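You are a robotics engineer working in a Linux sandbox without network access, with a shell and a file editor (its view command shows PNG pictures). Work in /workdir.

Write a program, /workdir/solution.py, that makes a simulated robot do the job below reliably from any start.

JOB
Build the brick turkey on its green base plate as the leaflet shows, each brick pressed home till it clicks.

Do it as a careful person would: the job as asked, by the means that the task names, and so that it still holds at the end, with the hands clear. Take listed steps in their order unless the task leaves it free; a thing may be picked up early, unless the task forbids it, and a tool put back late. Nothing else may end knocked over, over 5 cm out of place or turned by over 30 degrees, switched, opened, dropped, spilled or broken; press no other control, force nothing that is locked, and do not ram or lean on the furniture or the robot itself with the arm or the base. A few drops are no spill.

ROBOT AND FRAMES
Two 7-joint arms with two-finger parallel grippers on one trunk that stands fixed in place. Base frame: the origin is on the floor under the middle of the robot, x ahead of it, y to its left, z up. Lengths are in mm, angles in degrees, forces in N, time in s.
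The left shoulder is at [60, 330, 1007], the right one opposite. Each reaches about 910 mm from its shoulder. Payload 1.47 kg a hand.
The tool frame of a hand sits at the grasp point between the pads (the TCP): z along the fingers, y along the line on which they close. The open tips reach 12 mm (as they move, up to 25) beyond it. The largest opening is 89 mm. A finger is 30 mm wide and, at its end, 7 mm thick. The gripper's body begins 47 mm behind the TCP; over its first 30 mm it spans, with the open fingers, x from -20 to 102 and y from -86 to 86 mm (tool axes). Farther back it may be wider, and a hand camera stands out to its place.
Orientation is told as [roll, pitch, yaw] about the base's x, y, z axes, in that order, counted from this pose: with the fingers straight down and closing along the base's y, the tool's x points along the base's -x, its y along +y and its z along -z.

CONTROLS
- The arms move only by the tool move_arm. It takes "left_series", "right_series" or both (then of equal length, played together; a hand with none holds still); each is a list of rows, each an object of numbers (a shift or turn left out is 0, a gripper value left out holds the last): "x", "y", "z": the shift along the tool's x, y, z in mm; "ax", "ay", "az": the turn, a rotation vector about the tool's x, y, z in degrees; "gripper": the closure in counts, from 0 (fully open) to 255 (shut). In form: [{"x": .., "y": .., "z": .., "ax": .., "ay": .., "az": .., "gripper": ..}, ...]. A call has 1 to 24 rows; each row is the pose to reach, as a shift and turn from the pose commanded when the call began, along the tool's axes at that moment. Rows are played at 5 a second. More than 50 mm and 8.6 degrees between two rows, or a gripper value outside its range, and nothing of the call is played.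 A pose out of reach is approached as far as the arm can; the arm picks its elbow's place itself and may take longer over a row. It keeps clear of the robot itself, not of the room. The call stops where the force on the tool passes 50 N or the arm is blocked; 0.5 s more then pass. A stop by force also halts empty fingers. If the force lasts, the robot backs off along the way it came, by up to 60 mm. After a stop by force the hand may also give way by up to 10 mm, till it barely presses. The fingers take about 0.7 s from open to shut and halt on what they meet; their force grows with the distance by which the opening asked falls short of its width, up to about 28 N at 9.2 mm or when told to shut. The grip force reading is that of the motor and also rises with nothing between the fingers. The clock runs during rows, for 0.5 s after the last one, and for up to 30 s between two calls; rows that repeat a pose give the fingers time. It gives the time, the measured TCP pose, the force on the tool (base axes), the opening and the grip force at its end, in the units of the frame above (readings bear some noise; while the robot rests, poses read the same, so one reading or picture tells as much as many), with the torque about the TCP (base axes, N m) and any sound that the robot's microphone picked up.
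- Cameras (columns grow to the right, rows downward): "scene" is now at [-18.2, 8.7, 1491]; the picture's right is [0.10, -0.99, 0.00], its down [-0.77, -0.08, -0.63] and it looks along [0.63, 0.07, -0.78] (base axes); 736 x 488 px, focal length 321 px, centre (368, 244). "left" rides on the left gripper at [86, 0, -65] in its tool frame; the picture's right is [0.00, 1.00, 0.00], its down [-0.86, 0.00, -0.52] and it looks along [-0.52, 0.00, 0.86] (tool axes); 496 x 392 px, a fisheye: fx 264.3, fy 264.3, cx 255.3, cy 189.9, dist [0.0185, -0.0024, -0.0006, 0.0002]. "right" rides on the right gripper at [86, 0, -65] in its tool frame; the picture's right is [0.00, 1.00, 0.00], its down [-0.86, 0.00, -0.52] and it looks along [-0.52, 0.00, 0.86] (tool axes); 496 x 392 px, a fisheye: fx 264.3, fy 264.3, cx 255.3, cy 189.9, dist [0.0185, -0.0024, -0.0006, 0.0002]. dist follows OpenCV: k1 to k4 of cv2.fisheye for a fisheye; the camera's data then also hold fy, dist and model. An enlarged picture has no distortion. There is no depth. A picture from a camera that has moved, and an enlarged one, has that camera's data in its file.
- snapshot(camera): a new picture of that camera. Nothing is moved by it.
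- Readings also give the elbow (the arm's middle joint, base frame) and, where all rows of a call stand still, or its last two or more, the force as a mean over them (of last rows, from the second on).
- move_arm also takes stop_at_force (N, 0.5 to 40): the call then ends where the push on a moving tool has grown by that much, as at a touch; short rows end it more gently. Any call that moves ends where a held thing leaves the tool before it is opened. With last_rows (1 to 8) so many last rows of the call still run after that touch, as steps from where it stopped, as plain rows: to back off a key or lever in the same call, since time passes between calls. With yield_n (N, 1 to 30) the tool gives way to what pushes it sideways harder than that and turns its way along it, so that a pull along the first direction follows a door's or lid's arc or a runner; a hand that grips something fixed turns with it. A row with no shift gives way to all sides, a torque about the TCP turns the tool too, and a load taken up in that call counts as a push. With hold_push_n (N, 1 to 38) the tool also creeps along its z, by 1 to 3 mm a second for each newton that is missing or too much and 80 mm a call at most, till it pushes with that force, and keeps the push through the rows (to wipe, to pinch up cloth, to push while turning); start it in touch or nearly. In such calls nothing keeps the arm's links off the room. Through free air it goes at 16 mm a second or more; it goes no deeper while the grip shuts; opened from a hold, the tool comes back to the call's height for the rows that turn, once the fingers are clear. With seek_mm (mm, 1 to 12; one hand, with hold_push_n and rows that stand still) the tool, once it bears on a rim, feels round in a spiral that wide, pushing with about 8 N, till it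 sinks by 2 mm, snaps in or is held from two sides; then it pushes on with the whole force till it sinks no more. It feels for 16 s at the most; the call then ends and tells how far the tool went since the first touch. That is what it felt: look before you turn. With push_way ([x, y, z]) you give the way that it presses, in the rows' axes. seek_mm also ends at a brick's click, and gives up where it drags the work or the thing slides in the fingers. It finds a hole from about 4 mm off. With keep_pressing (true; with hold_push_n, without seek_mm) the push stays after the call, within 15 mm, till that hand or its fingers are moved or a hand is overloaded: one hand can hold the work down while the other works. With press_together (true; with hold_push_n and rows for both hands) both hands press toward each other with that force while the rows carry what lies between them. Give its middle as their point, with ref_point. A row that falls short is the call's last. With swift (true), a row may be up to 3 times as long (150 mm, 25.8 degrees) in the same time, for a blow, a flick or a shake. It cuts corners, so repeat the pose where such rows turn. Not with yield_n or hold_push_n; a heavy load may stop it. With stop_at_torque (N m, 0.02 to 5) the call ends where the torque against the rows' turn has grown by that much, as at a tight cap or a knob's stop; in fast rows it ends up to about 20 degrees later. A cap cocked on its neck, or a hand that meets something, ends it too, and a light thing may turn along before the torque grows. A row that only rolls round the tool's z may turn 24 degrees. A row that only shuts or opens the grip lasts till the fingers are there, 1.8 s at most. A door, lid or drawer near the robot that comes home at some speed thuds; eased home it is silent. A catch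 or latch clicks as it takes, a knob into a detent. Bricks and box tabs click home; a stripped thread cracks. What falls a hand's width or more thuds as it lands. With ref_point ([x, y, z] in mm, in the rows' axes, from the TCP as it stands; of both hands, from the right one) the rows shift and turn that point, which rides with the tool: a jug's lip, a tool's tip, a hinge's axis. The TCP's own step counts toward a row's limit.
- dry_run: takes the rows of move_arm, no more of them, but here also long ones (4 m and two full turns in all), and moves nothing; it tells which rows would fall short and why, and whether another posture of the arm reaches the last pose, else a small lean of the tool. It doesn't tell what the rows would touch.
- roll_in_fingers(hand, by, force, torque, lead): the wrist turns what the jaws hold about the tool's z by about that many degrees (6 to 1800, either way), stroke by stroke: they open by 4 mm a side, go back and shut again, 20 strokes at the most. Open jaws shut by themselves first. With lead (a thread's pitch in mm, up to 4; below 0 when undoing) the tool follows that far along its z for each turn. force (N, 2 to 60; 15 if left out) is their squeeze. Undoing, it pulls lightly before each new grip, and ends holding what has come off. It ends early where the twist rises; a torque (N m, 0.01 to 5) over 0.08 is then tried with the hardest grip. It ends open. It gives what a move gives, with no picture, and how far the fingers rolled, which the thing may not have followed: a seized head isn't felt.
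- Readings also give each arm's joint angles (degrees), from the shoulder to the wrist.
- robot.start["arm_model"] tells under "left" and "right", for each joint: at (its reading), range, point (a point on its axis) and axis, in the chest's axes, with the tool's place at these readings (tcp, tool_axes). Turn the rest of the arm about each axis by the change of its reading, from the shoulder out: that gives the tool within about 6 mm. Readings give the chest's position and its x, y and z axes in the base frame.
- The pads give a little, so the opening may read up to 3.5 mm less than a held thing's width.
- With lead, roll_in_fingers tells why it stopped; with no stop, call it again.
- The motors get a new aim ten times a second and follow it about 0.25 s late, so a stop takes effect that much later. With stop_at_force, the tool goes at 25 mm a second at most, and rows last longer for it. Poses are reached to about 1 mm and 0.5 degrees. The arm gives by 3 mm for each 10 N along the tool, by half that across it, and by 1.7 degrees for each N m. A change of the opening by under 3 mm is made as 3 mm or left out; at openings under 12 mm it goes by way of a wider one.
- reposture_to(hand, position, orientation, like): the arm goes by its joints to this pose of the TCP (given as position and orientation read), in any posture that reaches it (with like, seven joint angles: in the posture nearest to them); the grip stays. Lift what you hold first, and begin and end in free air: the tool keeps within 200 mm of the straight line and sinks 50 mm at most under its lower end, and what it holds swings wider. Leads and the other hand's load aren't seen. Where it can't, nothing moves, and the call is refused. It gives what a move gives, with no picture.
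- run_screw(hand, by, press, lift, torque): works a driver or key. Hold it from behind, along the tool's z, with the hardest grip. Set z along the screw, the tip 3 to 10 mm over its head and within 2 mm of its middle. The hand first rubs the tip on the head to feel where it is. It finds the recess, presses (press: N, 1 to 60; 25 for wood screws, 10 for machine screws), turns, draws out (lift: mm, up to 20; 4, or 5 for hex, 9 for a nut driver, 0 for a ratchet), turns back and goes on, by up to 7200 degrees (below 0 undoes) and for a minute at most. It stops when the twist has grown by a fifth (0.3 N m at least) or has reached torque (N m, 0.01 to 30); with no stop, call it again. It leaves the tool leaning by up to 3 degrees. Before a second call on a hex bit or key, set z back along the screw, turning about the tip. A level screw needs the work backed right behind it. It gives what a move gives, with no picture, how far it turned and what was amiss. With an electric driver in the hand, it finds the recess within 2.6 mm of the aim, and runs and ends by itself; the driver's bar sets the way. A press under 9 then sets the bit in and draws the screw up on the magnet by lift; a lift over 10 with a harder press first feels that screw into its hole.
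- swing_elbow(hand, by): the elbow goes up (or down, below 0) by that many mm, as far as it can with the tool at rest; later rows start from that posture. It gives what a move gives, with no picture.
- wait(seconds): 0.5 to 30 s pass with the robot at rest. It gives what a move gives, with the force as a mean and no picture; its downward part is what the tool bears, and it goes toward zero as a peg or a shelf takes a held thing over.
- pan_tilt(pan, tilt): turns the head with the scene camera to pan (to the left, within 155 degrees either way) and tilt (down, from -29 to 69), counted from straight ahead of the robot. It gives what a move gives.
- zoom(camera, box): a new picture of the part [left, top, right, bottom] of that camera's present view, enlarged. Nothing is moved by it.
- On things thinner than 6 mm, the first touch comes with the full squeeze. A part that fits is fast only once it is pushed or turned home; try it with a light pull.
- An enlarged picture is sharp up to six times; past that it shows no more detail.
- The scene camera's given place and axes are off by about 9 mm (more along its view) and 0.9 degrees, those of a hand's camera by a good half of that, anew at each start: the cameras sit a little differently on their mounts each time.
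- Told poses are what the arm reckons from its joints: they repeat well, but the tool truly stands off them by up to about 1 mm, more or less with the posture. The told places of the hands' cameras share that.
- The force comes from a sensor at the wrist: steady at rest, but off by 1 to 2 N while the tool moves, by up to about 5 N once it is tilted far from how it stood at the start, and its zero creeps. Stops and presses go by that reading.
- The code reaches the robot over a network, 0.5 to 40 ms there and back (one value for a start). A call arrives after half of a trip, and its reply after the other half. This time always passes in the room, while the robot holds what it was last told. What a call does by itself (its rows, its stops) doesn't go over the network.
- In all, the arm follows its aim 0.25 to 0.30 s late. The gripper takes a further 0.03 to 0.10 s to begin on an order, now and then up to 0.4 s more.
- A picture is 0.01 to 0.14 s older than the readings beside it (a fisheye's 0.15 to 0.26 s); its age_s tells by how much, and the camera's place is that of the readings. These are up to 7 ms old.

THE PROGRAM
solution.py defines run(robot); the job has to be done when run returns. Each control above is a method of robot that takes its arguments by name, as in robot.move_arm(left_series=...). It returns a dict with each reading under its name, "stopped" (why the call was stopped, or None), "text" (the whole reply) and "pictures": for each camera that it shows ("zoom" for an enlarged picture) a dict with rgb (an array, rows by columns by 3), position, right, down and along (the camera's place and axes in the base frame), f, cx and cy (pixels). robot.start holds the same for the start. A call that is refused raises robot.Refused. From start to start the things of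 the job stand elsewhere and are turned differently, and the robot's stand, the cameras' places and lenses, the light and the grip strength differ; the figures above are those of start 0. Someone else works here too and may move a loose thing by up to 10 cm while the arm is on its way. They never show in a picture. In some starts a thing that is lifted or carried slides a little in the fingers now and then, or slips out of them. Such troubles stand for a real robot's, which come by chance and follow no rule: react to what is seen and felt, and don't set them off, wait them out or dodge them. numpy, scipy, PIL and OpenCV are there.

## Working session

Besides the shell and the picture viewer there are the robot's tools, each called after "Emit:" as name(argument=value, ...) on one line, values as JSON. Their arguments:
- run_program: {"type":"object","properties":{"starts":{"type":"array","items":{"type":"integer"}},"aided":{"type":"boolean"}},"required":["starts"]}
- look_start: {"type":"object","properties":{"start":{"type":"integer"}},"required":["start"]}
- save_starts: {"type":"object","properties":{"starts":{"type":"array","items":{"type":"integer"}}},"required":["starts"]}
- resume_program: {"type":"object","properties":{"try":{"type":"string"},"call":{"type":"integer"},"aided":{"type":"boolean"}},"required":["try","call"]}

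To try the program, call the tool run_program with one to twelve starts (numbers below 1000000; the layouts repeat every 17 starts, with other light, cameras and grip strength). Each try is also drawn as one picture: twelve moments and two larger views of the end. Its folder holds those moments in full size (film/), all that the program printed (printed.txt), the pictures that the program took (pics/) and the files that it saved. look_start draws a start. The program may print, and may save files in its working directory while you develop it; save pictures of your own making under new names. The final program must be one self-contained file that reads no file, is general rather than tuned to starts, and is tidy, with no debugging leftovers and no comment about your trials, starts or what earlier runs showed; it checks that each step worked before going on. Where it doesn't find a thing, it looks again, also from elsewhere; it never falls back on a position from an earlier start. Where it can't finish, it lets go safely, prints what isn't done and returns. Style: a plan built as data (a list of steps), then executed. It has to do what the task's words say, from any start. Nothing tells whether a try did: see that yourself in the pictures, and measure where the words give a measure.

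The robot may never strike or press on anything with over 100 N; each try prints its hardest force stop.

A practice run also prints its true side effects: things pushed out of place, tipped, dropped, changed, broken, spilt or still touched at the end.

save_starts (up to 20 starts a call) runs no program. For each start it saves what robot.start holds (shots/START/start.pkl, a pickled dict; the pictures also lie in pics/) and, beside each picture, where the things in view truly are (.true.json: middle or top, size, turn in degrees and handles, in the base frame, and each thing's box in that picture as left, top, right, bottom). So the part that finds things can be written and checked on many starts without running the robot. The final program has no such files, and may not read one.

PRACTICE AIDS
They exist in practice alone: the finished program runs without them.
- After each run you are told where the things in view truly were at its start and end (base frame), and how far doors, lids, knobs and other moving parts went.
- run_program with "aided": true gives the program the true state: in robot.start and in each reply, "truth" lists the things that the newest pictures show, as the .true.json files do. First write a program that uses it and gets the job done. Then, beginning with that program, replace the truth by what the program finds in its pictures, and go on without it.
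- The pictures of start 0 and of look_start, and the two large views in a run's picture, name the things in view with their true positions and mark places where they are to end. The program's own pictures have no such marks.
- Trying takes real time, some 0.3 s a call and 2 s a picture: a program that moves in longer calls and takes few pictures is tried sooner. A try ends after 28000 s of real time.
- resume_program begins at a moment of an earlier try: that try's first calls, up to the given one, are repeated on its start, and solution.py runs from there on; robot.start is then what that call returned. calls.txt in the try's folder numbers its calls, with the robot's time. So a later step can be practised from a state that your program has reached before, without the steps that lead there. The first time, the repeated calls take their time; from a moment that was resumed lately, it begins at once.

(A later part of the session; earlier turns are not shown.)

```bash
cd /workdir; sed -n 1,290p src/60_build.py
```

```text
# ---------------------------------------------------------------- building

EASY_RADIUS, EASY_GAP = 640.0, 140.0
ATTEMPTS = 8
TURNS = sorted(range(-150, 181, 30), key=abs)
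ASIDE, HOVER, DRIFT = 2.5, STUD_H + 2, 0.15
PRESS_OFFSETS = (0, 6, -6)
HAND_CAMERA_SPREAD = (6, 6, 10, 0.6, 0.6, 0.6)
SCENE_CAMERA_SPREAD = (9, 9, 20, 1, 1, 1)


def box_round(centre, reach):
    return np.asarray(centre) + np.array(list(product(*[(-r, r) for r in reach])))


class Builder:
    def __init__(self, robot):
        self.robot, self.bench = robot, Bench()
        self.arms = [Arm(robot, side, self.bench) for side in ("left", "right")]
        self.scene_correction = None
        self.todo, self.done, self.setbacks = [], [], 0
        self.random = np.random.default_rng(0)

    # ------------------------------------------------------------ looking

    def scene_view(self, centre, reach):
        lens = self.robot.start["pictures"]["scene"]
        correction = np.eye(4) if self.scene_correction is None else self.scene_correction
        points = centre + np.array([(reach[0], 0, 0), (-reach[0], 0, 0), (0, reach[1], 0), (0, -reach[1], 0)])
        return View(zoom(self.robot, "scene", lens, camera_frame(lens) @ correction, points), correction)

    def survey(self, wanted):
        """Finds the mat, the model and the wanted bricks, with the arms out of the way.
        Gives the model's sighting."""
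        bench = self.bench
        for arm in sorted(self.arms, key=lambda arm: -arm.read("position")[2]):
            arm.park()
        near = bench.find_mat(self.scene_view((600, 0, bench.level), (400, 800)))
        sighting = bench.find_model(self.scene_view(near, (150, 150)), near)
        if self.scene_correction is None:
            bench.level = bench.base[2, 3]
        middle = np.r_[bench.mat.mean(axis=0), bench.level]
        centres = [middle + [20, y, 8] for y in (-360, 0, 360)]
        bench.find_loose([Chart(self.scene_view(c, (240, 260)), c, (260, 260)) for c in centres], wanted)
        return sighting

    def missing(self):
        return Counter(step.kind for step in self.todo) - Counter(brick.kind for brick in self.bench.loose)

    def search(self):
        """Looks for missing bricks with the hands' cameras: where the survey left hints, from all
        sides of the model, then all over the mat. Failing that, it takes the doubtful ones.
        After several setbacks, it doubts what the survey has seen of the step's brick, too."""
        bench = self.bench
        if self.setbacks > 2:
            bench.doubtful += [brick for brick in bench.loose if brick.kind is self.todo[0].kind]
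            bench.loose = [brick for brick in bench.loose if brick not in bench.doubtful]
        stations = [(place, 0) for place in bench.hints]
        stations += [(bench.base[:2, 3], twist) for twist in (0, 120, -120)]
        stations += [(place, 0) for place in sorted(bench.places(-60, 170), key=lambda place: place[1])]
        for place, twist in stations:
            if not self.missing():
                break
            arm = min(self.arms, key=lambda arm: arm.radius(place))
            self.engage(arm)
            radius, azimuth = arm.polar(pose((*place, 0)))[:2]
            for reach in np.arange(radius, 300, -10):
                hand = arm.from_polar((reach, azimuth, bench.level + 200, twist, 0, 0, 0))
                if arm.reaches(hand) and bench.room_to_clutter(hand) > 20:
                    arm.travel(hand, MAX_OPENING)
                    view = arm.look(box_round((*place, bench.level), (120, 120, 0)))
                    bench.find_stray(view, place, self.missing(), arm.blinds())
                    break
        for brick in bench.doubtful:
            if self.missing()[brick.kind] and not bench.collides(brick):
                bench.loose.append(brick)
        if self.missing():
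            bench.mirages.clear()

    def engage(self, arm):
        """Makes this the arm at work."""
        for other in self.arms:
            if other is not arm:
                other.park()
        if not arm.calibrated:
            self.calibrate_hand(arm)

    def calibrate_scene(self):
        """Finds how the head's camera sits, from where a hand finds the base plate, which has to
        stay put meanwhile."""
        bench = self.bench
        before = self.survey([])
        self.calibrate_hand(min(self.arms, key=lambda arm: arm.radius(bench.base[:3, 3])))
        known = bench.base
        after = self.survey([])
        if norm((after.frame - before.frame)[:2, 3]) > 5:
            for arm in self.arms:
                arm.calibrated = False
            raise Setback("the base plate was moved")
        if abs(wrapped(yaw_of(known) - yaw_of(after.frame))) > 90:
            known = known @ pose(yaw=180)
        self.scene_correction = calibrate([after], known, [0.1] * 6, SCENE_CAMERA_SPREAD)[0]
        bench.level = known[2, 3]

    def calibrate_hand(self, arm):
        """Finds how the hand's camera sits, from three views of the model. The first hand also feels
        how high the model stands."""
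        bench, sightings, first = self.bench, [], self.scene_correction is None

        def go(inward, sideways, twist, height):
            radius, azimuth = arm.polar(bench.base)[:2]
            arm.travel(arm.from_polar((min(radius, 710) - inward, azimuth + np.degrees(sideways / radius),
                                       bench.top + height, twist, 0, 0, 0)), MAX_OPENING)

        stations = ((30, -30, -90), (50, 0, 0), (30, 30, 90))[::arm.sign]
        if first:
            go(*stations[0], 160)
            self.find_level(arm)
        for station in stations:
            go(*station, 95)
            sightings.append(self.sight_model(arm, 30, (10, 10, 10, 2, 2, 5)))
            bench.base = sightings[-1].frame
        bench.base = pose(np.mean([s.frame[:3, 3] for s in sightings], axis=0), yaw_of(bench.base))
        if first:
            self.touch_model(arm, PITCH / 2)
            bench.level = arm.hand[2, 3] - tip_length(0) - (bench.top - bench.level)
            arm.move(raised(arm.hand, 50))
        correction, base, misfit = calibrate(sightings, levelled(bench.base, bench.level),
                                             (20, 20, 0.01, 0.01, 0.01, 10), HAND_CAMERA_SPREAD)
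        if misfit > 4:
            raise Setback("the views of the base plate disagree")
        arm.correction, arm.calibrated, bench.base = correction, True, base

    def find_level(self, arm):
        """Finds the plate at any height near that which the head's camera gave."""
        bench = self.bench
        view = arm.look(box_round(bench.base[:3, 3], (110, 110, 0)))
        sightings = [spot(view, bench.built, turned(raised(bench.base, height), (0, -4, 4)), 60,
                          (10, 10, 15, 2, 2, 5), arm.blinds()) for height in range(-60, 61, 20)]
        best = max(filter(None, sightings), key=lambda sighting: sighting.support, default=None)
        if best is None:
            raise Setback("the base plate isn't where it was")
        bench.base, bench.level = best.frame, best.frame[2, 3]

    def sight_model(self, arm, radius, spread, view=None, blinds=()):
        bench = self.bench
        view = view or arm.look(box_round(bench.base[:3, 3], (75, 75, 0)))
        guesses = turned(bench.base, (0, -4, 4) if radius > 10 else (0,))
        sighting = spot(view, bench.built, guesses, radius, spread, arm.blinds() + list(blinds))
        if sighting is None:
            raise Setback("the model isn't where it was")
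        return sighting

    def locate_model(self, arm, radius, view=None, blinds=()):
        bench = self.bench
        sighting = self.sight_model(arm, radius, (5, 5, 1, 0.5, 0.5, 5), view, blinds)
        bench.base = sighting.steadied(levelled(bench.base, bench.level), np.inf)

    def touch_model(self, arm, aside=0.0):
        """Sets the shut fingertips amid the model's highest studs, or half a pitch aside, right on one."""
        bench = self.bench
        kind, place = max(bench.built, key=lambda part: part[1][2, 3] + part[0].height)
        top = apply(bench.base @ place, (*(kind.studs.mean(axis=0) + aside), kind.height + STUD_H + tip_length(0)))
        radius, azimuth = arm.polar(pose(top))[:2]
        hand = arm.from_polar((min(radius, 712), azimuth, top[2], np.clip(arm.polar(arm.hand)[3], -90, 90), 0, 0, 0))
        arm.travel(raised(hand, 30), 0)
        if not arm.feel(raised(hand, -25), force=3, step=3):
            raise Setback("the fingers didn't meet the model")

    # ------------------------------------------------------------ choosing grips

    def pick_cost(self, arm, brick, frame, grip):
        """What it costs this arm to take the brick so, and the opening to come with; None if it can't.
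        After setbacks the cost is partly chance, so that other ways get tried."""
        bench, hand = self.bench, frame @ grip.frame
        if tilt_of(hand) > 35 or not (arm.reaches(hand) and arm.reaches(raised(hand, LOOK_HEIGHT))):
            return None
        opening = min(grip.width + 12, MAX_OPENING)
        if bench.leeway(hand, opening, brick) < 3.5:
            opening = min(grip.width + 7, MAX_OPENING)
            if bench.leeway(hand, opening, brick) < 2:
                return None
        twist = arm.polar(hand)[3]
        cost = abs(twist - arm.polar(arm.hand)[3]) + 8 * max(0, abs(twist) - 130) + 200 * arm.parked
        cost += 5 * max(0, 25 - arm.slack(hand)) + 20 * max(0, 20 - bench.room_to_clutter(hand, opening))
        cost += 50 * max(0, 8 - bench.room(hand, grip.width + 12, brick))
        return cost + self.random.uniform(0, 300 * max(0, self.setbacks - 1)), opening

    def ways(self, step, bricks):
        """The ways to take one of the bricks straight to its place, best first."""
        ways = []
        for arm, grip in product(self.arms, grips_for(step)):
            goal = self.bench.base @ step.place @ grip.frame
            if not arm.reaches(raised(goal, 30)):
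                continue
            for brick in bricks:
                for frame in symmetries(brick):
                    if pick := self.pick_cost(arm, brick, frame, grip):
                        turn = abs(arm.polar(goal)[3] - arm.polar(frame @ grip.frame)[3])
                        stretch = 10 * max(0, 35 - arm.slack(goal)) + 8 * max(0, abs(arm.polar(goal)[3]) - 130)
                        ways.append(Way(pick[0] + turn + stretch, arm, brick, frame, grip, pick[1]))
        return sorted(ways, key=lambda way: way.cost)

    def usable(self, brick, frame, step):
        """Whether the step could be done with the brick if it lay in this pose."""
        brick.frame, actual = frame, brick.frame
        ways = self.ways(step, [brick])
        brick.frame = actual
        return bool(ways)

    def ways_to_move(self, brick):
        """The best way to take the brick for each arm and each direction of the fingers, best first."""
        best = {}
        for (grip, cost), arm in product(sorted(grips_to_move(brick), key=lambda pair: pair[1]), self.arms):
            key = (arm, *grip.frame[:3, 1].round())
            limit = best[key].cost if key in best else np.inf
            if cost < limit and (pick := self.pick_cost(arm, brick, brick.frame, grip)) and cost + pick[0] < limit:
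                best[key] = Way(cost + pick[0], arm, brick, brick.frame, grip, pick[1])
        return sorted(best.values(), key=lambda way: way.cost)

    # ------------------------------------------------------------ taking and moving bricks

    def look_closely(self, way):
        """Goes over the brick, and gives its pose as the hand's camera sees it; None if it lies
        quite otherwise than was thought."""
        bench, arm, brick, frame = self.bench, way.arm, way.brick, way.frame
        for _ in range(3):
            arm.travel(raised(frame @ way.grip.frame, LOOK_HEIGHT), way.opening)
            view = arm.look(box_round(brick.centre, (brick.kind.radius + 22,) * 2 + (12,)))
            guesses = turned(frame, (0, -8, 8)) + ([levelled(frame, frame[2, 3])] if tilt_of(frame) < 35 else [])
            blinds = arm.blinds() + bench.model_blinds()
            sighting = spot(view, [(brick.kind, np.eye(4))], guesses, 20, (8, 8, 4, 6, 6, 10), blinds)
            if (sighting is None or sighting.support < CLEARLY_SEEN) and bench.reconsider(view, brick, blinds):
                return None
            if sighting is None:
                bench.dismiss(brick)
                raise Setback(f"the {brick.kind.name} isn't where it was")
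            change = difference(sighting.frame, frame)
            frame = brick.frame = sighting.frame
            if norm(change[:3]) < 12 and norm(change[3:]) < 10:
                break
        brick.frame = sighting.steadied(levelled(frame, bench.level), 3, 2)
        return brick.frame

    def pick(self, way):
        """Takes the brick, unless a close look shows that this way won't do; returns whether it did.
        Where the fingertips have to be low, they first feel for what the brick lies on."""
        arm, brick, grip = way.arm, way.brick, way.grip
        self.engage(arm)
        if (frame := self.look_closely(way)) is None:
            return False
        hand = frame @ grip.frame
        if self.bench.leeway(hand, way.opening, brick) < 0.5 or arm.slack(hand) < 0:
            return False
        tips = min(apply(hand, solid.corners)[:, 2].min() for solid in hand_solids(round(way.opening)))
        gap = min(tips - brick.bottom, self.bench.room_below(hand, way.opening))
        low = gap < 4
        arm.move(hand @ pose((0, 0, 25)))
        if arm.feel(hand @ pose((0, 0, -(gap + TOUCH_DEPTH) * low)), force=3 if low else 5, step=3 if low else 5):
            rise = arm.hand[2, 3] + max(gap, 1) * low - hand[2, 3]
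            if rise > 3:
                raise Setback(f"the fingers met something beside the {brick.kind.name}")
            hand, frame = raised(hand, rise), raised(frame, rise * low)
        arm.settle(hand, (0.8, 0.6 if low else 2))
        if arm.grip(0) > grip.width + 3.5:
            arm.grip(way.opening)
            arm.move(raised(arm.hand, 1.5))
            arm.grip(0)
        if abs(arm.read("width") - grip.width) > 3.5:
            arm.grip(max(way.opening, arm.read("width") + 6))
            raise Setback(f"the fingers didn't close on the {brick.kind.name}")
        self.bench.loose.remove(brick)
        arm.held = Brick(brick.kind, inv(arm.hand) @ frame)
        return True

    def free_places(self, arm, brick, keep_clear=()):
        """Places on the mat where the brick has room all round, the best first."""
        bench = self.bench
        places = bench.places(45, 24)
        gaps = cdist(places, [bench.base[:2, 3], *keep_clear]).min(axis=1) - BASE.radius - 10
        for other in set(bench.loose) - {brick}:
            gaps = np.minimum(gaps, norm(places - other.centre[:2], axis=1) - other.kind.radius)
        gaps -= brick.kind.radius
        cost = norm(places - brick.centre[:2], axis=1) + 8 * (40 - gaps).clip(0)
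        cost += 3 * (arm.radius(places) - 620).clip(0)
        return [places[i] for i in np.argsort(cost) if gaps[i] > min(5, gaps.max() - 1)]

    def relocate(self, brick, step=None, keep_clear=()):
```

```bash
cd /workdir; sed -n 291,570p src/60_build.py
```

```text
        """Carries a brick to a free place; given a step, to one from which that step can be done.
        One that lies on its side or its top is set down on an edge, so that it tips over.
        Returns False if there is no way to."""
        bench = self.bench
        for way in self.ways_to_move(brick):
            arm, tipping = way.arm, norm(way.grip.tilt) > 5
            yaw = yaw_of(brick.frame @ way.grip.frame) - yaw_of(pose(tilt=way.grip.tilt) @ way.grip.frame)
            turns = TURNS[::-1] if falls_back(brick.kind, way.grip.tilt) else TURNS
            for place, turn in product(self.free_places(arm, brick, keep_clear), turns):
                frame = resting(brick.kind, np.r_[place, bench.level], yaw + turn, way.grip.tilt)
                hand = frame @ way.grip.frame
                if (arm.reaches(raised(hand, LOOK_HEIGHT)) and bench.room(hand, way.opening, brick) > 6
                        and bench.room_to_clutter(hand) > 20
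                        and (tipping or not step or self.usable(brick, frame, step))):
                    if self.pick(way):
                        self.set_down(arm, frame)
                        if tipping:
                            self.get_bearings()
                    return True
        return False

    def set_down(self, arm, frame):
        """Puts the held brick on the mat in this pose."""
        hand = frame @ inv(arm.held.frame)
        arm.travel(raised(hand, 20))
        arm.feel(raised(hand, -6), force=3, step=3)
        arm.let_go(10)
        arm.move(raised(arm.hand, LOOK_HEIGHT))

    # ------------------------------------------------------------ bringing the model near

    def strain(self, places):
        """By how much these places are too far from an arm, or too near the leaflet, to build at ease."""
        gaps = cdist(places, self.bench.clutter[:, :2]).min(axis=1, initial=np.inf)
        radii = np.max([arm.radius(places) for arm in self.arms], axis=0)
        return np.maximum(radii - EASY_RADIUS, EASY_GAP - gaps).clip(0)

    def bring_near(self):
        """Slides the model over the mat to where both arms work at ease, clearing its way first."""
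        bench = self.bench
        here, sites = bench.base[:2, 3], bench.places(70, 12)
        strains = self.strain(sites)
        if self.strain([here])[0] < strains.min() + (18 if len(bench.built) == 1 else 45):
            return
        sites = sites[strains < strains.min() + 5]

        def in_the_way(site):
            corners = apply(bench.base, BASE.body.corners)
            swept = Solid(np.r_[corners - 30 * UP, corners + np.r_[site - here, 60], corners + 60 * UP,
                                corners + np.r_[site - here, -30]])
            return [b for b in bench.loose if swept.distance(apply(b.frame, b.kind.surface)).min() < 15]

        site = min(sites, key=lambda site: norm(site - here) + 100 * len(in_the_way(site)))
        for _ in range(len(bench.loose)):
            if not any(self.relocate(brick, keep_clear=np.linspace(here, site, 5)) for brick in in_the_way(site)):
                break
        arm = min(self.arms, key=lambda arm: arm.radius(here))
        self.engage(arm)
        self.touch_model(arm)
        start = arm.hand
        if abs(start[2, 3] - tip_length(0) - bench.top) > STUD_H + 2.5:
            raise Setback("the fingers didn't meet the model")
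        arm.play([start] * 4 + line(start, pose((*(site - here), 0)) @ start, 6), hold_push_n=8)
        bench.base = pose((*(arm.hand - start)[:2, 3], 0)) @ bench.base
        arm.move(raised(arm.hand, 60), MAX_OPENING)
        self.locate_model(arm, 30)
        bench.place_model(bench.base)

    # ------------------------------------------------------------ attaching a brick

    def measure(self, arm, step, guesses, radius):
        """Finds the step's brick and the model in one picture, and gives the brick's sighting."""
        bench, kind = self.bench, step.kind
        around = box_round((bench.base @ step.place)[:3, 3], (55, 55, 0))
        view = arm.look(np.r_[around, apply(guesses[0], kind.hull)])
        brick = spot(view, [(kind, np.eye(4))], guesses, 8, (3, 3, 3, 3, 3, 3), arm.blinds())
        if brick is None or brick.support < (FAIRLY_SEEN if arm.held and self.setbacks < 3 else 0):
            raise Setback(f"the {kind.name} isn't where it should be")
        self.locate_model(arm, radius, view, [(kind, brick.frame)])
        return brick

    def measure_held(self, arm, step):
        """Measures the model and the held brick, which may have slid or turned between the pads."""
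        slides = [pose((0, 0, z), tilt=(0, turn, 0)) for z in (0, -3, 3, -7) for turn in (0, -7, 7, -15, 15)]
        middle = pose(arm.held.centre)
        guesses = [arm.hand @ middle @ slide @ inv(middle) @ arm.held.frame for slide in slides]
        sighting = self.measure(arm, step, guesses, 24)
        arm.held.frame = inv(arm.hand) @ sighting.steadied(arm.hand @ arm.held.frame, 2)

    def misplacement(self, step, frame):
        """How far a brick in this pose is from its place: (sideways, upward)."""
        offset = (inv(self.bench.base @ step.place) @ frame)[:3, 3]
        return norm(offset[:2]), offset[2]

    def over(self, arm, step, height, aside):
        """The hand's pose that has the held brick this high over its place."""
        offset = pose((*(aside * np.array(step.away)), height))
        return self.bench.base @ offset @ step.place @ inv(arm.held.frame)

    def line_up(self, arm, step):
        """Brings the held brick down beside its neighbours, and sets it on its studs. Where it is
        in line with them, it comes to rest a mm below their tops."""
        bench = self.bench
        clear = max(bench.top - (bench.base @ step.place)[2, 3], STUD_H) + 14
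        arm.travel(self.over(arm, step, clear, ASIDE))
        for _ in range(3):
            self.measure_held(arm, step)
            change = difference(self.over(arm, step, clear, ASIDE), arm.hand)
            if norm(change[:3]) < 5 and norm(change[3:]) < 3:
                break
            arm.move(self.over(arm, step, clear, ASIDE))
        arm.follow(line(arm.aim, self.over(arm, step, clear - 4, ASIDE)))
        if arm.feel(self.over(arm, step, HOVER, ASIDE), step=5):
            raise Setback(f"the {step.kind.name} met something on its way down")
        hover = pose(DRIFT * arm.inward) @ self.over(arm, step, HOVER, 0.1)
        for tries_left in (3, 2, 1, 0):
            arm.settle(hover, (0.35, 2), arm.held.frame[:3, 3])
            if not arm.feel(raised(arm.hand, -10), force=2.5, step=1.5):
                raise Setback(f"there is nothing under the {step.kind.name}")
            sideways, upward = self.misplacement(step, arm.hand @ arm.held.frame)
            if sideways < (0.85 if upward < STUD_H - 0.7 else 0.55) or not tries_left:
                return
            arm.follow([raised(hover, 4), hover])

    def attach(self, arm, step):
        """Presses the held brick onto its place and lets go. Returns whether it is home.
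        The click may come only as the hand lets up."""
        self.line_up(arm, step)
        arm.heard.discard("click")
        arm.press(step.force)
        brick = arm.let_go(8)
        arm.move(raised(arm.hand, 40))
        if not ("click" in arm.heard or self.drive_home(arm, step, brick)):
            return False
        self.bench.loose.remove(brick)
        self.bench.built.append((step.kind, step.place))
        return True

    def drive_home(self, arm, step, brick):
        """Until the brick clicks, looks how it sits and presses it with the fingertips: in the middle,
        then on either side, in case it is cocked. Returns False if it is off its studs and has to
        be taken again."""
        clear, opening = arm.hand, arm.read("width")
        for aside in (*PRESS_OFFSETS, 0, None):
            seat = self.bench.base @ step.place
            brick.frame = self.measure(arm, step, [seat, raised(seat, STUD_H)], 8).frame
            sideways, upward = self.misplacement(step, brick.frame)
            if upward > 2 and (sideways > 1 or aside is None):
                return False
            if aside is not None and self.press_top(arm, self.over_top(step, yaw_of(clear), aside), step.force):
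                return True
            arm.move(clear, opening)
        print(f"{step}: the brick sits in its place, but no click was heard")
        return True

    def over_top(self, step, yaw, aside):
        """The hand's pose that has the shut fingertips just over the step's brick. A slope is pressed
        on its ridge, with their edge, since a press on its studs leaves it cocked."""
        height = step.kind.height + 2 * STUD_H + 4 + tip_length(0)
        if step.kind.form == "slope":
            middle = apply(step.place, (FINGER_WIDTH / 2 - 1.7, 0, height))
        else:
            middle = step.place[:3, 3] + (*step.hand_shift, height)
        return pose(apply(self.bench.base, middle), yaw) @ pose((0, aside, 0))

    @staticmethod
    def press_top(arm, tips, force):
        """Presses with the shut fingertips on what lies just under that pose. Returns whether it clicked."""
        arm.heard.discard("click")
        arm.travel(raised(tips, 20))
        arm.grip(0)
        arm.move(tips)
        arm.settle(tips, (0.7, 2))
        arm.feel(raised(tips, -18), force=3, step=2)
        arm.press(force)
        arm.move(raised(tips, 20))
        return "click" in arm.heard

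    def press_again(self, step, aside):
        """Presses on a built brick if its top lies free. Returns whether it clicked."""
        for arm, turn in product(sorted(self.arms, key=lambda arm: arm.parked), step.hand_turns):
            tips = self.over_top(step, yaw_of(self.bench.base) + turn, aside)
            if arm.reaches(tips) and self.bench.room(raised(tips, -5), 0) > 0:
                self.engage(arm)
                return self.press_top(arm, tips, step.force)
        return False

    def firm_up(self):
        """If a joint was heard to pop open, presses all over the model until it has clicked again."""
        if not any("pop" in arm.heard for arm in self.arms):
            return
        for aside in PRESS_OFFSETS:
            if sum(self.press_again(step, aside) for step in reversed(self.done)):
                break
        else:
            print("A joint was heard to pop, and no click since.")
        for arm in self.arms:
            arm.heard.clear()

    # ------------------------------------------------------------ the whole job

    def make_way(self, step, bricks):
        """Moves one of the bricks, or else a neighbour of theirs, so that it can be taken."""
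        def distance(other):
            return min(norm(other.centre - brick.centre) for brick in bricks)

        neighbours = sorted((b for b in self.bench.loose if 0 < distance(b) < 110), key=distance)
        if not (any(self.relocate(b, step) for b in bricks)
                or any(self.relocate(b, keep_clear=[brick.centre[:2] for brick in bricks]) for b in neighbours)):
            for brick in bricks:
                self.bench.dismiss(brick)
            raise Setback(f"no {step.kind.name} can be taken")

    def do(self, step):
        """Puts the step's brick on the model, after clearing away what is in the way."""
        bench = self.bench
        self.bring_near()
        for _ in range(10):
            self.firm_up()
            if any(self.relocate(b) for b in bench.loose if b.kind is not step.kind and bench.on_model(b)):
                continue
            bricks = [brick for brick in bench.loose if brick.kind is step.kind]
            bricks = [brick for brick in bricks if bench.on_model(brick)] or bricks
            if not bricks:
                raise Setback(f"no {step.kind.name} is in view")
            if not (ways := self.ways(step, bricks)):
                self.make_way(step, bricks)
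            elif self.pick(ways[0]) and self.attach(ways[0].arm, step):
                return
        raise Setback(f"the {step.kind.name} doesn't go on")

    def empty_hands(self):
        """Lifts the hands clear, and puts down what they still hold."""
        for arm in self.arms:
            if arm.parked:
                continue
            arm.play(line(arm.hand, arm.lifted(arm.hand)))
            if arm.held and arm.read("width") > 5:
                place = self.free_places(arm, arm.carried(arm.hand))[0]
                hand = arm.from_polar((*arm.polar(pose((*place, 0)))[:3], 90, 0, 0, 0))
                self.set_down(arm, pose((*place, self.bench.level), yaw_of(hand @ arm.held.frame)))
            arm.held = None

    def get_bearings(self):
        self.empty_hands()
        if self.scene_correction is None:
            self.calibrate_scene()
        self.survey([step.kind for step in self.todo])
        self.search()

    def build(self, plan):
        """Does the steps in their order. After a trouble, which includes a picture or a reading that
        makes no sense, it looks at everything anew and tries the step again."""
        troubles = (Setback, self.robot.Refused, ValueError, IndexError, cv2.error)
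        self.todo = list(plan)
        while self.todo and self.setbacks < ATTEMPTS:
            step = self.todo[0]
            try:
                if self.setbacks or self.scene_correction is None:
                    self.get_bearings()
                self.do(step)
                self.done.append(self.todo.pop(0))
                self.setbacks = 0
                self.firm_up()
            except troubles as trouble:
                print(f"{step}: {trouble}")
                self.setbacks += 1
        for action in (self.empty_hands, *(arm.park for arm in self.arms)):
            with suppress(*troubles):
                action()
        print("Not done: " + ", ".join(map(str, self.todo)) if self.todo else "The turkey is built.")


def run(robot):
    Builder(robot).build(PLAN)
```

```bash
cd /workdir; cat dev/tr.sh; W=200 dev/tr.sh 033_start91 62 100 | head -90
```

```text
#!/bin/bash
# tr.sh RUN [from call] [to call] : compact trace
awk -v a=${2:-0} -v b=${3:-99999} '{match($0,/#[0-9]+/); n=substr($0,RSTART+1,RLENGTH-1)+0; if(n>=a&&n<=b)print}' /workdir/runs/$1*/trace.txt | sed 's/stopped in row \([0-9]*\).*as far along as t[a-z]*/ROW\1/; s/stop_at_force/stop/; s/hold_push_n/push/; s/  */ /g' | cut -c1-${W:-200}
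[95 #62] move l 7 {'stop': 2.5} [490.4, -42.8, 784.3] [-0.4, 0.0, 82.4] F [0.2, -0.7, -0.3] w 31.7 28.1 stopped in row 5 ( 
[95 #62] TOUCH [ 0.06 -0.4 3.5 -0.2 0.1 -0.02]
[98 #63] move l 20 {'stop': 28.0} [489.6, -43.2, 783.9] [-0.6, 0.1, 82.4] F [0.2, 0.0, 0.2] w 31.7 27.6 stopped in row 13 
[98 #63] PRESSED step 2 (orange 2x4 plate) grip click False [-0.49 0.25 3.1 -0.4 0.2 -0.02]
[99 #64] move l 1 [488.3, -43.2, 783.6] [-0.4, 0.1, 82.4] F [0.4, -0.2, -0.4] w 39.6 0.0 
[100 #65] move l 1 [487.1, -43.0, 823.2] [-0.5, 0.1, 82.4] F [0.0, -0.6, -0.3] w 39.6 0.0 
[100 #65] drive_home step 2 (orange 2x4 plate)
[101 #67] spot orange 2x4 plate 1 ('0.83 0.98', [-1.2, -0.5, 3.4, -0.0, -0.2, 0.1], '[489.6 -43. 758.1] yaw 82.5 tilt [-0. -0.2]')
[101 #67] spot green base plate 1 ('0.88 0.94', [-1.1, -0.5, 0.2, -0.0, -0.1, 0.1], '[457.9 -38.8 748.5] yaw 82.5 tilt [-0. -0.1]')
[101 #67] measured [-0.09 0.08 3.18 -0.21 0. -0.02]
[102 #68] move l 1 [489.2, -43.6, 818.0] [0.1, 0.2, 82.4] F [0.3, -0.6, -0.1] w 39.6 0.0 
[103 #69] move l 1 [489.1, -43.9, 817.9] [0.2, 0.0, 82.4] F [0.2, -0.4, 0.0] w 0.0 22.4 
[103 #70] move l 1 [489.5, -43.1, 797.8] [0.2, -0.1, 82.4] F [0.4, -0.5, -0.3] w 0.0 22.7 
[105 #71] move l 10 {'stop': 3} [489.6, -42.9, 792.7] [0.2, 0.0, 82.4] F [0.1, -0.1, -0.1] w 0.0 23.1 stopped in row 5 ( 
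[109 #72] move l 20 {'stop': 28.0} [490.7, -42.6, 790.0] [-0.6, 0.1, 82.5] F [-0.2, 0.2, 1.3] w 0.0 23.0 stopped in row 17 
[109 #72] PRESSED step 2 (orange 2x4 plate) tips click False 
[110 #73] move l 1 [488.7, -42.7, 817.1] [0.1, 0.0, 82.6] F [0.3, 0.1, -0.9] w 0.0 23.0 
[110 #74] move l 1 [486.5, -43.4, 822.5] [-0.4, -0.1, 82.5] F [0.6, -0.6, -0.1] w 38.7 0.0 
[111 #76] spot orange 2x4 plate 1 ('0.86 0.98', [-1.1, 0.4, 1.1, 0.5, 2.9, 0.2], '[488.6 -42.5 755.9] yaw 82.7 tilt [0.5 2.9]')
[111 #76] spot green base plate 1 ('0.88 0.94', [-0.9, 0.5, 0.0, 0.0, -0.1, 0.2], '[457.1 -38.3 748.5] yaw 82.7 tilt [ 0. -0.1]')
[111 #76] measured [-0.18 0.19 1.05 2.97 -0.11 -0. ]
[112 #77] move l 1 [482.8, -41.7, 818.3] [0.0, 0.0, 82.5] F [0.4, -0.5, -0.7] w 38.7 0.0 
[114 #78] move l 1 [482.8, -41.7, 818.3] [0.0, 0.0, 82.5] F [0.5, -0.5, -0.7] w 0.0 22.7 
[114 #79] move l 1 [483.4, -41.3, 798.1] [0.0, 0.0, 82.5] F [0.3, -0.5, -0.3] w 0.0 22.8 
[116 #80] move l 10 {'stop': 3} [483.0, -41.3, 790.8] [0.0, 0.0, 82.5] F [0.3, -0.9, 0.1] w 0.0 22.3 stopped in row 6 ( 
[119 #81] move l 20 {'stop': 28.0} [483.0, -41.6, 789.6] [-0.1, 0.2, 82.5] F [0.5, 0.1, 0.9] w 0.0 22.1 stopped in row 14 {'heard': 'click, pop'}
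[119 #81] PRESSED step 2 (orange 2x4 plate) tips click True 
[120 #82] move l 1 [482.6, -41.3, 816.4] [0.4, 0.0, 82.3] F [0.3, -0.4, -0.5] w 0.0 22.0 
[120 #82] home True [23.3, 29.8, 20.2, 104.5, -13.0, 48.3, -47.9]
[120 #82] FIRM_UP
[121 #83] move l 1 [488.6, -43.1, 817.6] [0.1, -0.1, 82.5] F [-0.4, -0.9, -0.4] w 0.0 22.8 
[122 #84] move l 1 [489.0, -43.6, 816.8] [0.2, -0.1, 82.6] F [0.0, -0.5, -0.8] w 0.0 22.7 
[122 #85] move l 1 [489.4, -43.0, 798.3] [0.1, -0.1, 82.5] F [-0.1, -0.7, -0.4] w 0.0 22.6 
[123 #86] move l 2 [489.0, -42.6, 797.9] [0.2, -0.1, 82.6] F [0.3, -0.9, -0.1] w 0.0 23.0 
[125 #87] move l 10 {'stop': 3} [489.3, -42.4, 789.8] [0.2, -0.1, 82.6] F [-0.1, -0.5, 0.4] w 0.0 22.4 stopped in row 6 ( 
[128 #88] move l 20 {'stop': 28.0} [489.5, -42.8, 789.9] [-0.5, 0.2, 82.6] F [-0.5, -0.3, 0.9] w 0.0 22.2 stopped in row 14 {'heard': 'click'}
[128 #88] PRESSED step 2 (orange 2x4 plate) tips click True 
[129 #89] move l 1 [488.4, -41.2, 817.0] [0.0, 0.3, 82.7] F [0.2, -0.2, -0.3] w 0.0 22.7 
[129 #89] do step 3 (brown 2x4 brick)
[129 #89] pick
[129 #89] way left brown 2x4 brick [ 384.3 -210.9 748.8] yaw -5.9 tilt [-0.2 -0.6] cost 92 opening 75.4
[132 #90] move l 9 [384.3, -211.2, 820.8] [-0.7, -0.1, 84.0] F [0.6, -0.7, -0.7] w 75.2 0.1 
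[133 #92] spot brown 2x4 brick 1 ('0.86 0.93', [1.9, 1.0, -0.6, 0.9, 0.5, 0.4], '[ 386.1 -209.9 748.2] yaw -5.4 tilt [ 0.6 -0.1]')
[134 #93] move l 1 [386.4, -210.9, 801.4] [-0.1, 0.2, 84.7] F [0.3, -0.6, -0.3] w 75.2 0.1 
[135 #94] move l 6 {'stop': 5} [385.5, -209.9, 775.6] [-0.1, 0.1, 84.6] F [0.4, -0.6, -0.3] w 75.2 0.0 
[137 #95] move l 1 [385.7, -210.4, 775.8] [-0.1, 0.2, 84.6] F [0.6, -0.8, 1.7] w 63.6 27.6 
[137 #95] held [ 0.3 -0.3 -27.4] yaw -90.0 tilt [ 0.1 -0.2] [43.7, 46.0, 20.0, 85.3, -18.2, 51.7, -26.1]
[137 #95] attach step 3 (brown 2x4 brick)
[141 #96] move l 17 [454.9, -38.4, 806.8] [-0.5, 0.2, 172.6] F [0.1, -0.3, -0.5] w 63.6 27.6 
[142 #98] spot brown 2x4 brick 1 ('0.83 0.86', [1.8, 0.2, -0.7, -0.0, -0.5, 0.1], '[456.6 -37.6 778.7] yaw 82.7 tilt [ 0.4 -0.6]')
[142 #98] spot green base plate 2 ('0.83 0.85', [1.6, -1.8, -0.2, -0.0, -0.3, 0.0], '[458.6 -40.2 748.3] yaw 82.7 tilt [-0. -0.3]')
[142 #98] in hand [ -1.6 -0.9 -27.3] yaw -89.8 tilt [ 0.1 -0.2] rel [ 2.24 2.45 23.99 0.12 -0.39 0.01]
[143 #99] move l 1 [453.5, -41.1, 802.6] [0.0, 0.2, 172.5] F [0.5, -0.6, -0.4] w 63.6 27.5 
[144 #100] move l 3 {'stop': 5.0} [454.1, -40.4, 788.3] [0.0, 0.2, 172.5] F [0.5, -0.5, -0.5] w 63.6 27.5 
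```

```bash
cd /workdir; W=200 dev/tr.sh 033_start88 366 429 | head -120
```

```text
[561 #366] move l 20 {'stop': 28.0} [600.0, -35.8, 848.8] [0.0, 0.8, 135.9] F [-0.6, 0.1, 0.4] w 31.6 23.8 stopped in row 20 {'heard': 'click'}
[561 #366] PRESSED step 10 (brown 2x2 brick) grip click True [-0.74 0.32 -1.71 -1.03 -0.1 -0.11]
[563 #367] move l 1 [598.8, -35.5, 848.5] [-0.2, 0.7, 136.0] F [-0.2, -0.5, -0.7] w 39.6 0.0 
[564 #368] move l 1 [597.8, -35.0, 887.6] [-0.2, 0.7, 136.0] F [-0.3, -0.5, -0.2] w 39.6 0.1 
[564 #368] home True [28.1, 39.6, 8.9, 74.4, -6.3, 65.8, -6.5]
[564 #368] do step 11 (black round brick)
[564 #368] pick
[564 #368] way left black round brick [523.5 98.1 749. ] yaw 143.0 tilt [ 0. -1.6] cost 179 opening 43.4
[568 #369] move l 16 [522.2, 98.4, 826.4] [1.1, 0.9, -126.9] F [-0.1, -0.6, 0.4] w 43.6 0.0 
[569 #371] spot black round brick 1 ('0.82 0.81', [0.2, 0.3, -0.5, 0.2, 1.6, 0.2], '[523.7 98.4 748.5] yaw 143.2 tilt [ 0.3 -0. ]')
[571 #372] move l 1 [523.0, 98.4, 806.9] [0.1, -0.1, -127.0] F [-0.1, -0.2, 0.0] w 43.6 0.1 
[572 #373] move l 6 {'stop': 5} [523.4, 98.1, 781.8] [0.1, -0.1, -127.0] F [-0.1, -0.2, -0.3] w 43.6 0.0 
[574 #374] move l 1 [523.5, 98.0, 782.8] [0.1, -0.1, -127.0] F [0.2, -0.6, -0.1] w 31.6 23.5 
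[574 #374] held [ -0.5 -0.1 -34.2] yaw -89.8 tilt [-0.1 0.1] [32.1, 24.7, -5.8, 117.3, 4.1, 38.1, 76.7]
[574 #374] attach step 11 (black round brick)
[578 #375] move l 17 [597.8, -33.1, 890.5] [0.1, -0.4, 135.9] F [-0.3, -0.3, -0.5] w 31.6 24.2 
[579 #377] spot black round brick 1 ('0.61 0.74', [0.4, 0.1, 0.7, -0.1, -0.4, 0.0], '[598.4 -33.1 856.9] yaw 46.1 tilt [ 0.1 -0.2]')
[579 #377] SETBACK in measure the black round brick isn't where it should be
[579 #377] empty
[580 #378] move l 1 [597.6, -32.9, 890.5] [0.1, -0.4, 135.9] F [-0.2, -0.1, -0.3] w 31.6 23.9 
[580 #378] set_down
[584 #379] move l 16 [494.3, 69.7, 803.3] [0.3, -0.1, -121.0] F [0.0, -0.4, 0.0] w 31.6 24.0 
[586 #380] move l 9 {'stop': 3} [493.5, 69.1, 781.8] [0.2, -0.1, -121.0] F [-0.1, -0.3, 0.2] w 31.6 23.8 stopped in row 9 ( 
[587 #381] move l 1 [493.4, 69.1, 781.7] [0.2, -0.1, -121.0] F [0.1, -0.4, -0.1] w 41.2 0.2 
[588 #382] move l 2 [493.5, 69.0, 826.7] [0.2, -0.1, -121.0] F [0.2, -0.6, -0.1] w 41.2 0.2 
[588 #382] survey
[593 #383] move l 20 [259.4, 500.2, 1000.5] [0.0, -0.1, 120.2] F [0.3, -0.4, -0.7] w 41.2 0.1 
[594 #386] spot green base plate 15 ('0.78 0.79', [-1.3, -0.5, 1.0, -0.1, -0.0, -0.3], '[596.6 -33. 749.4] yaw 45.7 tilt [-0. 0.1]')
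[594 #389] base [596.6 -33. 749.4] yaw 45.7 tilt [-0. 0.1] level 748.5499987155868 hints [] doubt []
[594 #389] loose black round brick [494.5 68.7 749. ] yaw 59.4 tilt [ 0. -1.5]
[594 #389] do step 11 (black round brick)
[594 #389] pick
[594 #389] way left black round brick [494.5 68.7 749. ] yaw -30.6 tilt [ 0. -1.5] cost 290 opening 43.4
[605 #390] move l 20 [493.2, 67.9, 826.3] [-1.3, -0.6, 59.4] F [-0.2, -0.6, -0.3] w 44.4 0.1 
[606 #392] spot black round brick 1 ('0.83 0.89', [0.1, 0.9, -0.9, 0.5, 1.4, -0.4], '[494.6 69.6 748. ] yaw -31.1 tilt [ 0.5 -0.1]')
[607 #393] move l 1 [494.1, 69.0, 805.4] [0.1, -0.2, 58.9] F [0.2, -0.4, 0.0] w 44.4 0.1 
[608 #394] move l 5 {'stop': 5} [494.6, 69.3, 780.9] [0.1, -0.2, 58.9] F [0.1, -0.5, -0.1] w 44.4 0.0 
[610 #395] move l 1 [494.5, 69.2, 781.0] [0.1, -0.2, 58.9] F [-0.2, -0.5, -0.1] w 31.6 23.8 
[610 #395] held [ -0.1 0. -32.5] yaw -89.8 tilt [-0.1 0.2] [3.8, 26.3, 28.0, 119.3, -19.6, 38.8, -76.3]
[610 #395] attach step 11 (black round brick)
[613 #396] move l 14 [597.1, -32.6, 890.7] [-0.1, -0.1, 135.5] F [-0.2, -0.4, -0.5] w 31.6 23.8 
[614 #398] spot black round brick 1 ('0.61 0.68', [0.5, -0.7, -0.1, -0.9, -0.1, 0.5], '[597.7 -33.3 858.2] yaw 46.2 tilt [-0.9 -0.3]')
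[614 #398] SETBACK in measure the black round brick isn't where it should be
[614 #398] empty
[615 #399] move l 1 [596.7, -32.8, 890.8] [0.0, -0.1, 135.3] F [-0.2, -0.5, -0.2] w 31.6 23.8 
[615 #399] set_down
[619 #400] move l 17 [493.4, 69.2, 801.1] [0.1, -0.3, -120.8] F [0.0, -0.3, -0.4] w 31.6 24.1 
[621 #401] move l 9 {'stop': 3} [493.7, 69.5, 780.9] [0.1, -0.3, -120.8] F [0.1, -0.4, -0.2] w 31.6 23.7 stopped in row 9 ( 
[622 #402] move l 1 [493.6, 69.5, 780.7] [0.0, -0.3, -120.8] F [0.0, -0.4, -0.5] w 41.2 0.1 
[623 #403] move l 2 [492.8, 69.9, 825.1] [0.1, -0.3, -120.8] F [0.0, -0.4, -1.0] w 41.2 0.2 
[623 #403] survey
[628 #404] move l 20 [260.9, 499.8, 1000.2] [0.2, 0.1, 120.2] F [-0.1, -0.2, -0.5] w 41.2 0.1 
[630 #407] spot green base plate 15 ('0.79 0.80', [0.4, 0.0, -0.3, -0.0, 0.0, 0.0], '[597. -32.9 749.1] yaw 45.7 tilt [-0.1 0.1]')
[630 #410] base [597. -32.9 749.1] yaw 45.7 tilt [-0.1 0.1] level 748.5499987155868 hints [] doubt []
[630 #410] loose black round brick [494.7 69.5 749.1] yaw 60.6 tilt [ 0.3 -1.9]
[630 #410] do step 11 (black round brick)
[630 #410] pick
[630 #410] way right black round brick [494.7 69.5 749.1] yaw 150.6 tilt [ 0.3 -1.9] cost 512 opening 43.4
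[640 #411] move r 20 [518.5, -8.4, 889.1] [1.2, 0.6, -119.9] F [-0.2, -0.6, -0.4] w 43.6 0.1 
[642 #412] move r 5 [492.9, 69.8, 825.7] [1.6, 0.9, -119.3] F [0.0, -0.4, -0.3] w 43.6 0.1 
[643 #414] spot black round brick 1 ('0.88 0.90', [-0.0, 0.0, -0.1, -0.5, 1.9, -1.4], '[494.7 69.5 749. ] yaw 149.2 tilt [-0.3 0. ]')
[644 #415] move r 1 [494.2, 69.5, 805.5] [-0.1, -0.2, -120.6] F [-0.1, -0.5, -0.7] w 43.6 0.1 
[645 #416] move r 5 {'stop': 5} [494.7, 69.2, 780.1] [0.0, -0.1, -120.6] F [-0.5, -0.2, -0.1] w 43.6 0.1 
[646 #417] move r 1 [494.7, 69.3, 780.2] [0.0, -0.1, -120.6] F [-0.3, -0.3, -0.2] w 31.6 23.8 
[646 #417] held [ -0.1 -0.1 -31.6] yaw -90.2 tilt [0. 0.1] [20.4, 39.7, 26.3, 97.3, -22.3, 48.3, -2.9]
[646 #417] attach step 11 (black round brick)
[650 #418] move r 19 [597.0, -33.2, 888.3] [0.0, -0.4, 135.9] F [-0.3, -0.4, -0.6] w 31.6 23.7 
[652 #420] spot black round brick 1 ('0.76 0.77', [0.1, -0.8, -0.1, 0.3, -0.3, -0.1], '[597. -33.8 856.6] yaw 45.7 tilt [ 0.5 -0.1]')
[652 #420] spot green base plate 15 ('0.81 0.82', [0.0, 0.3, -0.5, 0.4, 0.0, 0.1], '[597. -32.6 748.5] yaw 45.8 tilt [0.3 0.1]')
[652 #420] in hand [ -0.7 0.6 -32. ] yaw -90.1 tilt [-0. 0.1] rel [-0.79 -0.45 18.47 0.15 0.08 0.03]
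[653 #421] move r 1 [597.2, -32.4, 883.2] [0.0, -0.4, 136.0] F [-0.1, -0.3, -0.6] w 31.6 23.9 
[654 #422] move r 2 {'stop': 5.0} [597.0, -32.2, 875.7] [0.0, -0.4, 136.0] F [-0.2, -0.5, -0.5] w 31.6 23.5 
[654 #422] settled [-0.17 0.14 5.67 0.15 0.08 0.03]
[656 #423] move r 7 {'stop': 2.5} [597.0, -32.3, 873.4] [0.0, -0.4, 136.0] F [0.0, -0.2, -0.4] w 31.6 24.3 stopped in row 4 ( 
[656 #423] TOUCH [-0.24 0.07 3.37 0.15 0.08 0.03]
[660 #424] move r 20 {'stop': 28.0} [596.2, -32.5, 867.1] [-0.9, 0.0, 135.9] F [-0.4, -0.6, 0.3] w 31.6 24.1 stopped in row 20 {'heard': 'click'}
[660 #424] PRESSED step 11 (black round brick) grip click True [-0.45 0.26 -2.93 -0.25 -0.83 -0.07]
[662 #425] move r 1 [595.8, -32.7, 867.3] [-0.7, 0.0, 135.9] F [-0.3, -0.3, -0.6] w 39.6 0.0 
[663 #426] move r 1 [596.0, -32.9, 906.5] [-0.7, 0.0, 135.9] F [-0.3, -0.3, -0.5] w 39.6 0.0 
[663 #426] home True [23.0, 30.3, 7.7, 86.1, -4.2, 63.2, 75.6]
[663 #426] empty
[665 #427] move r 1 [596.0, -33.1, 909.3] [-0.7, 0.0, 135.9] F [-0.3, -0.3, -0.6] w 39.6 0.0 
[669 #428] move r 19 [259.0, -499.4, 1001.1] [-0.1, 0.0, -119.9] F [0.1, -0.5, -0.4] w 39.6 0.1 
```

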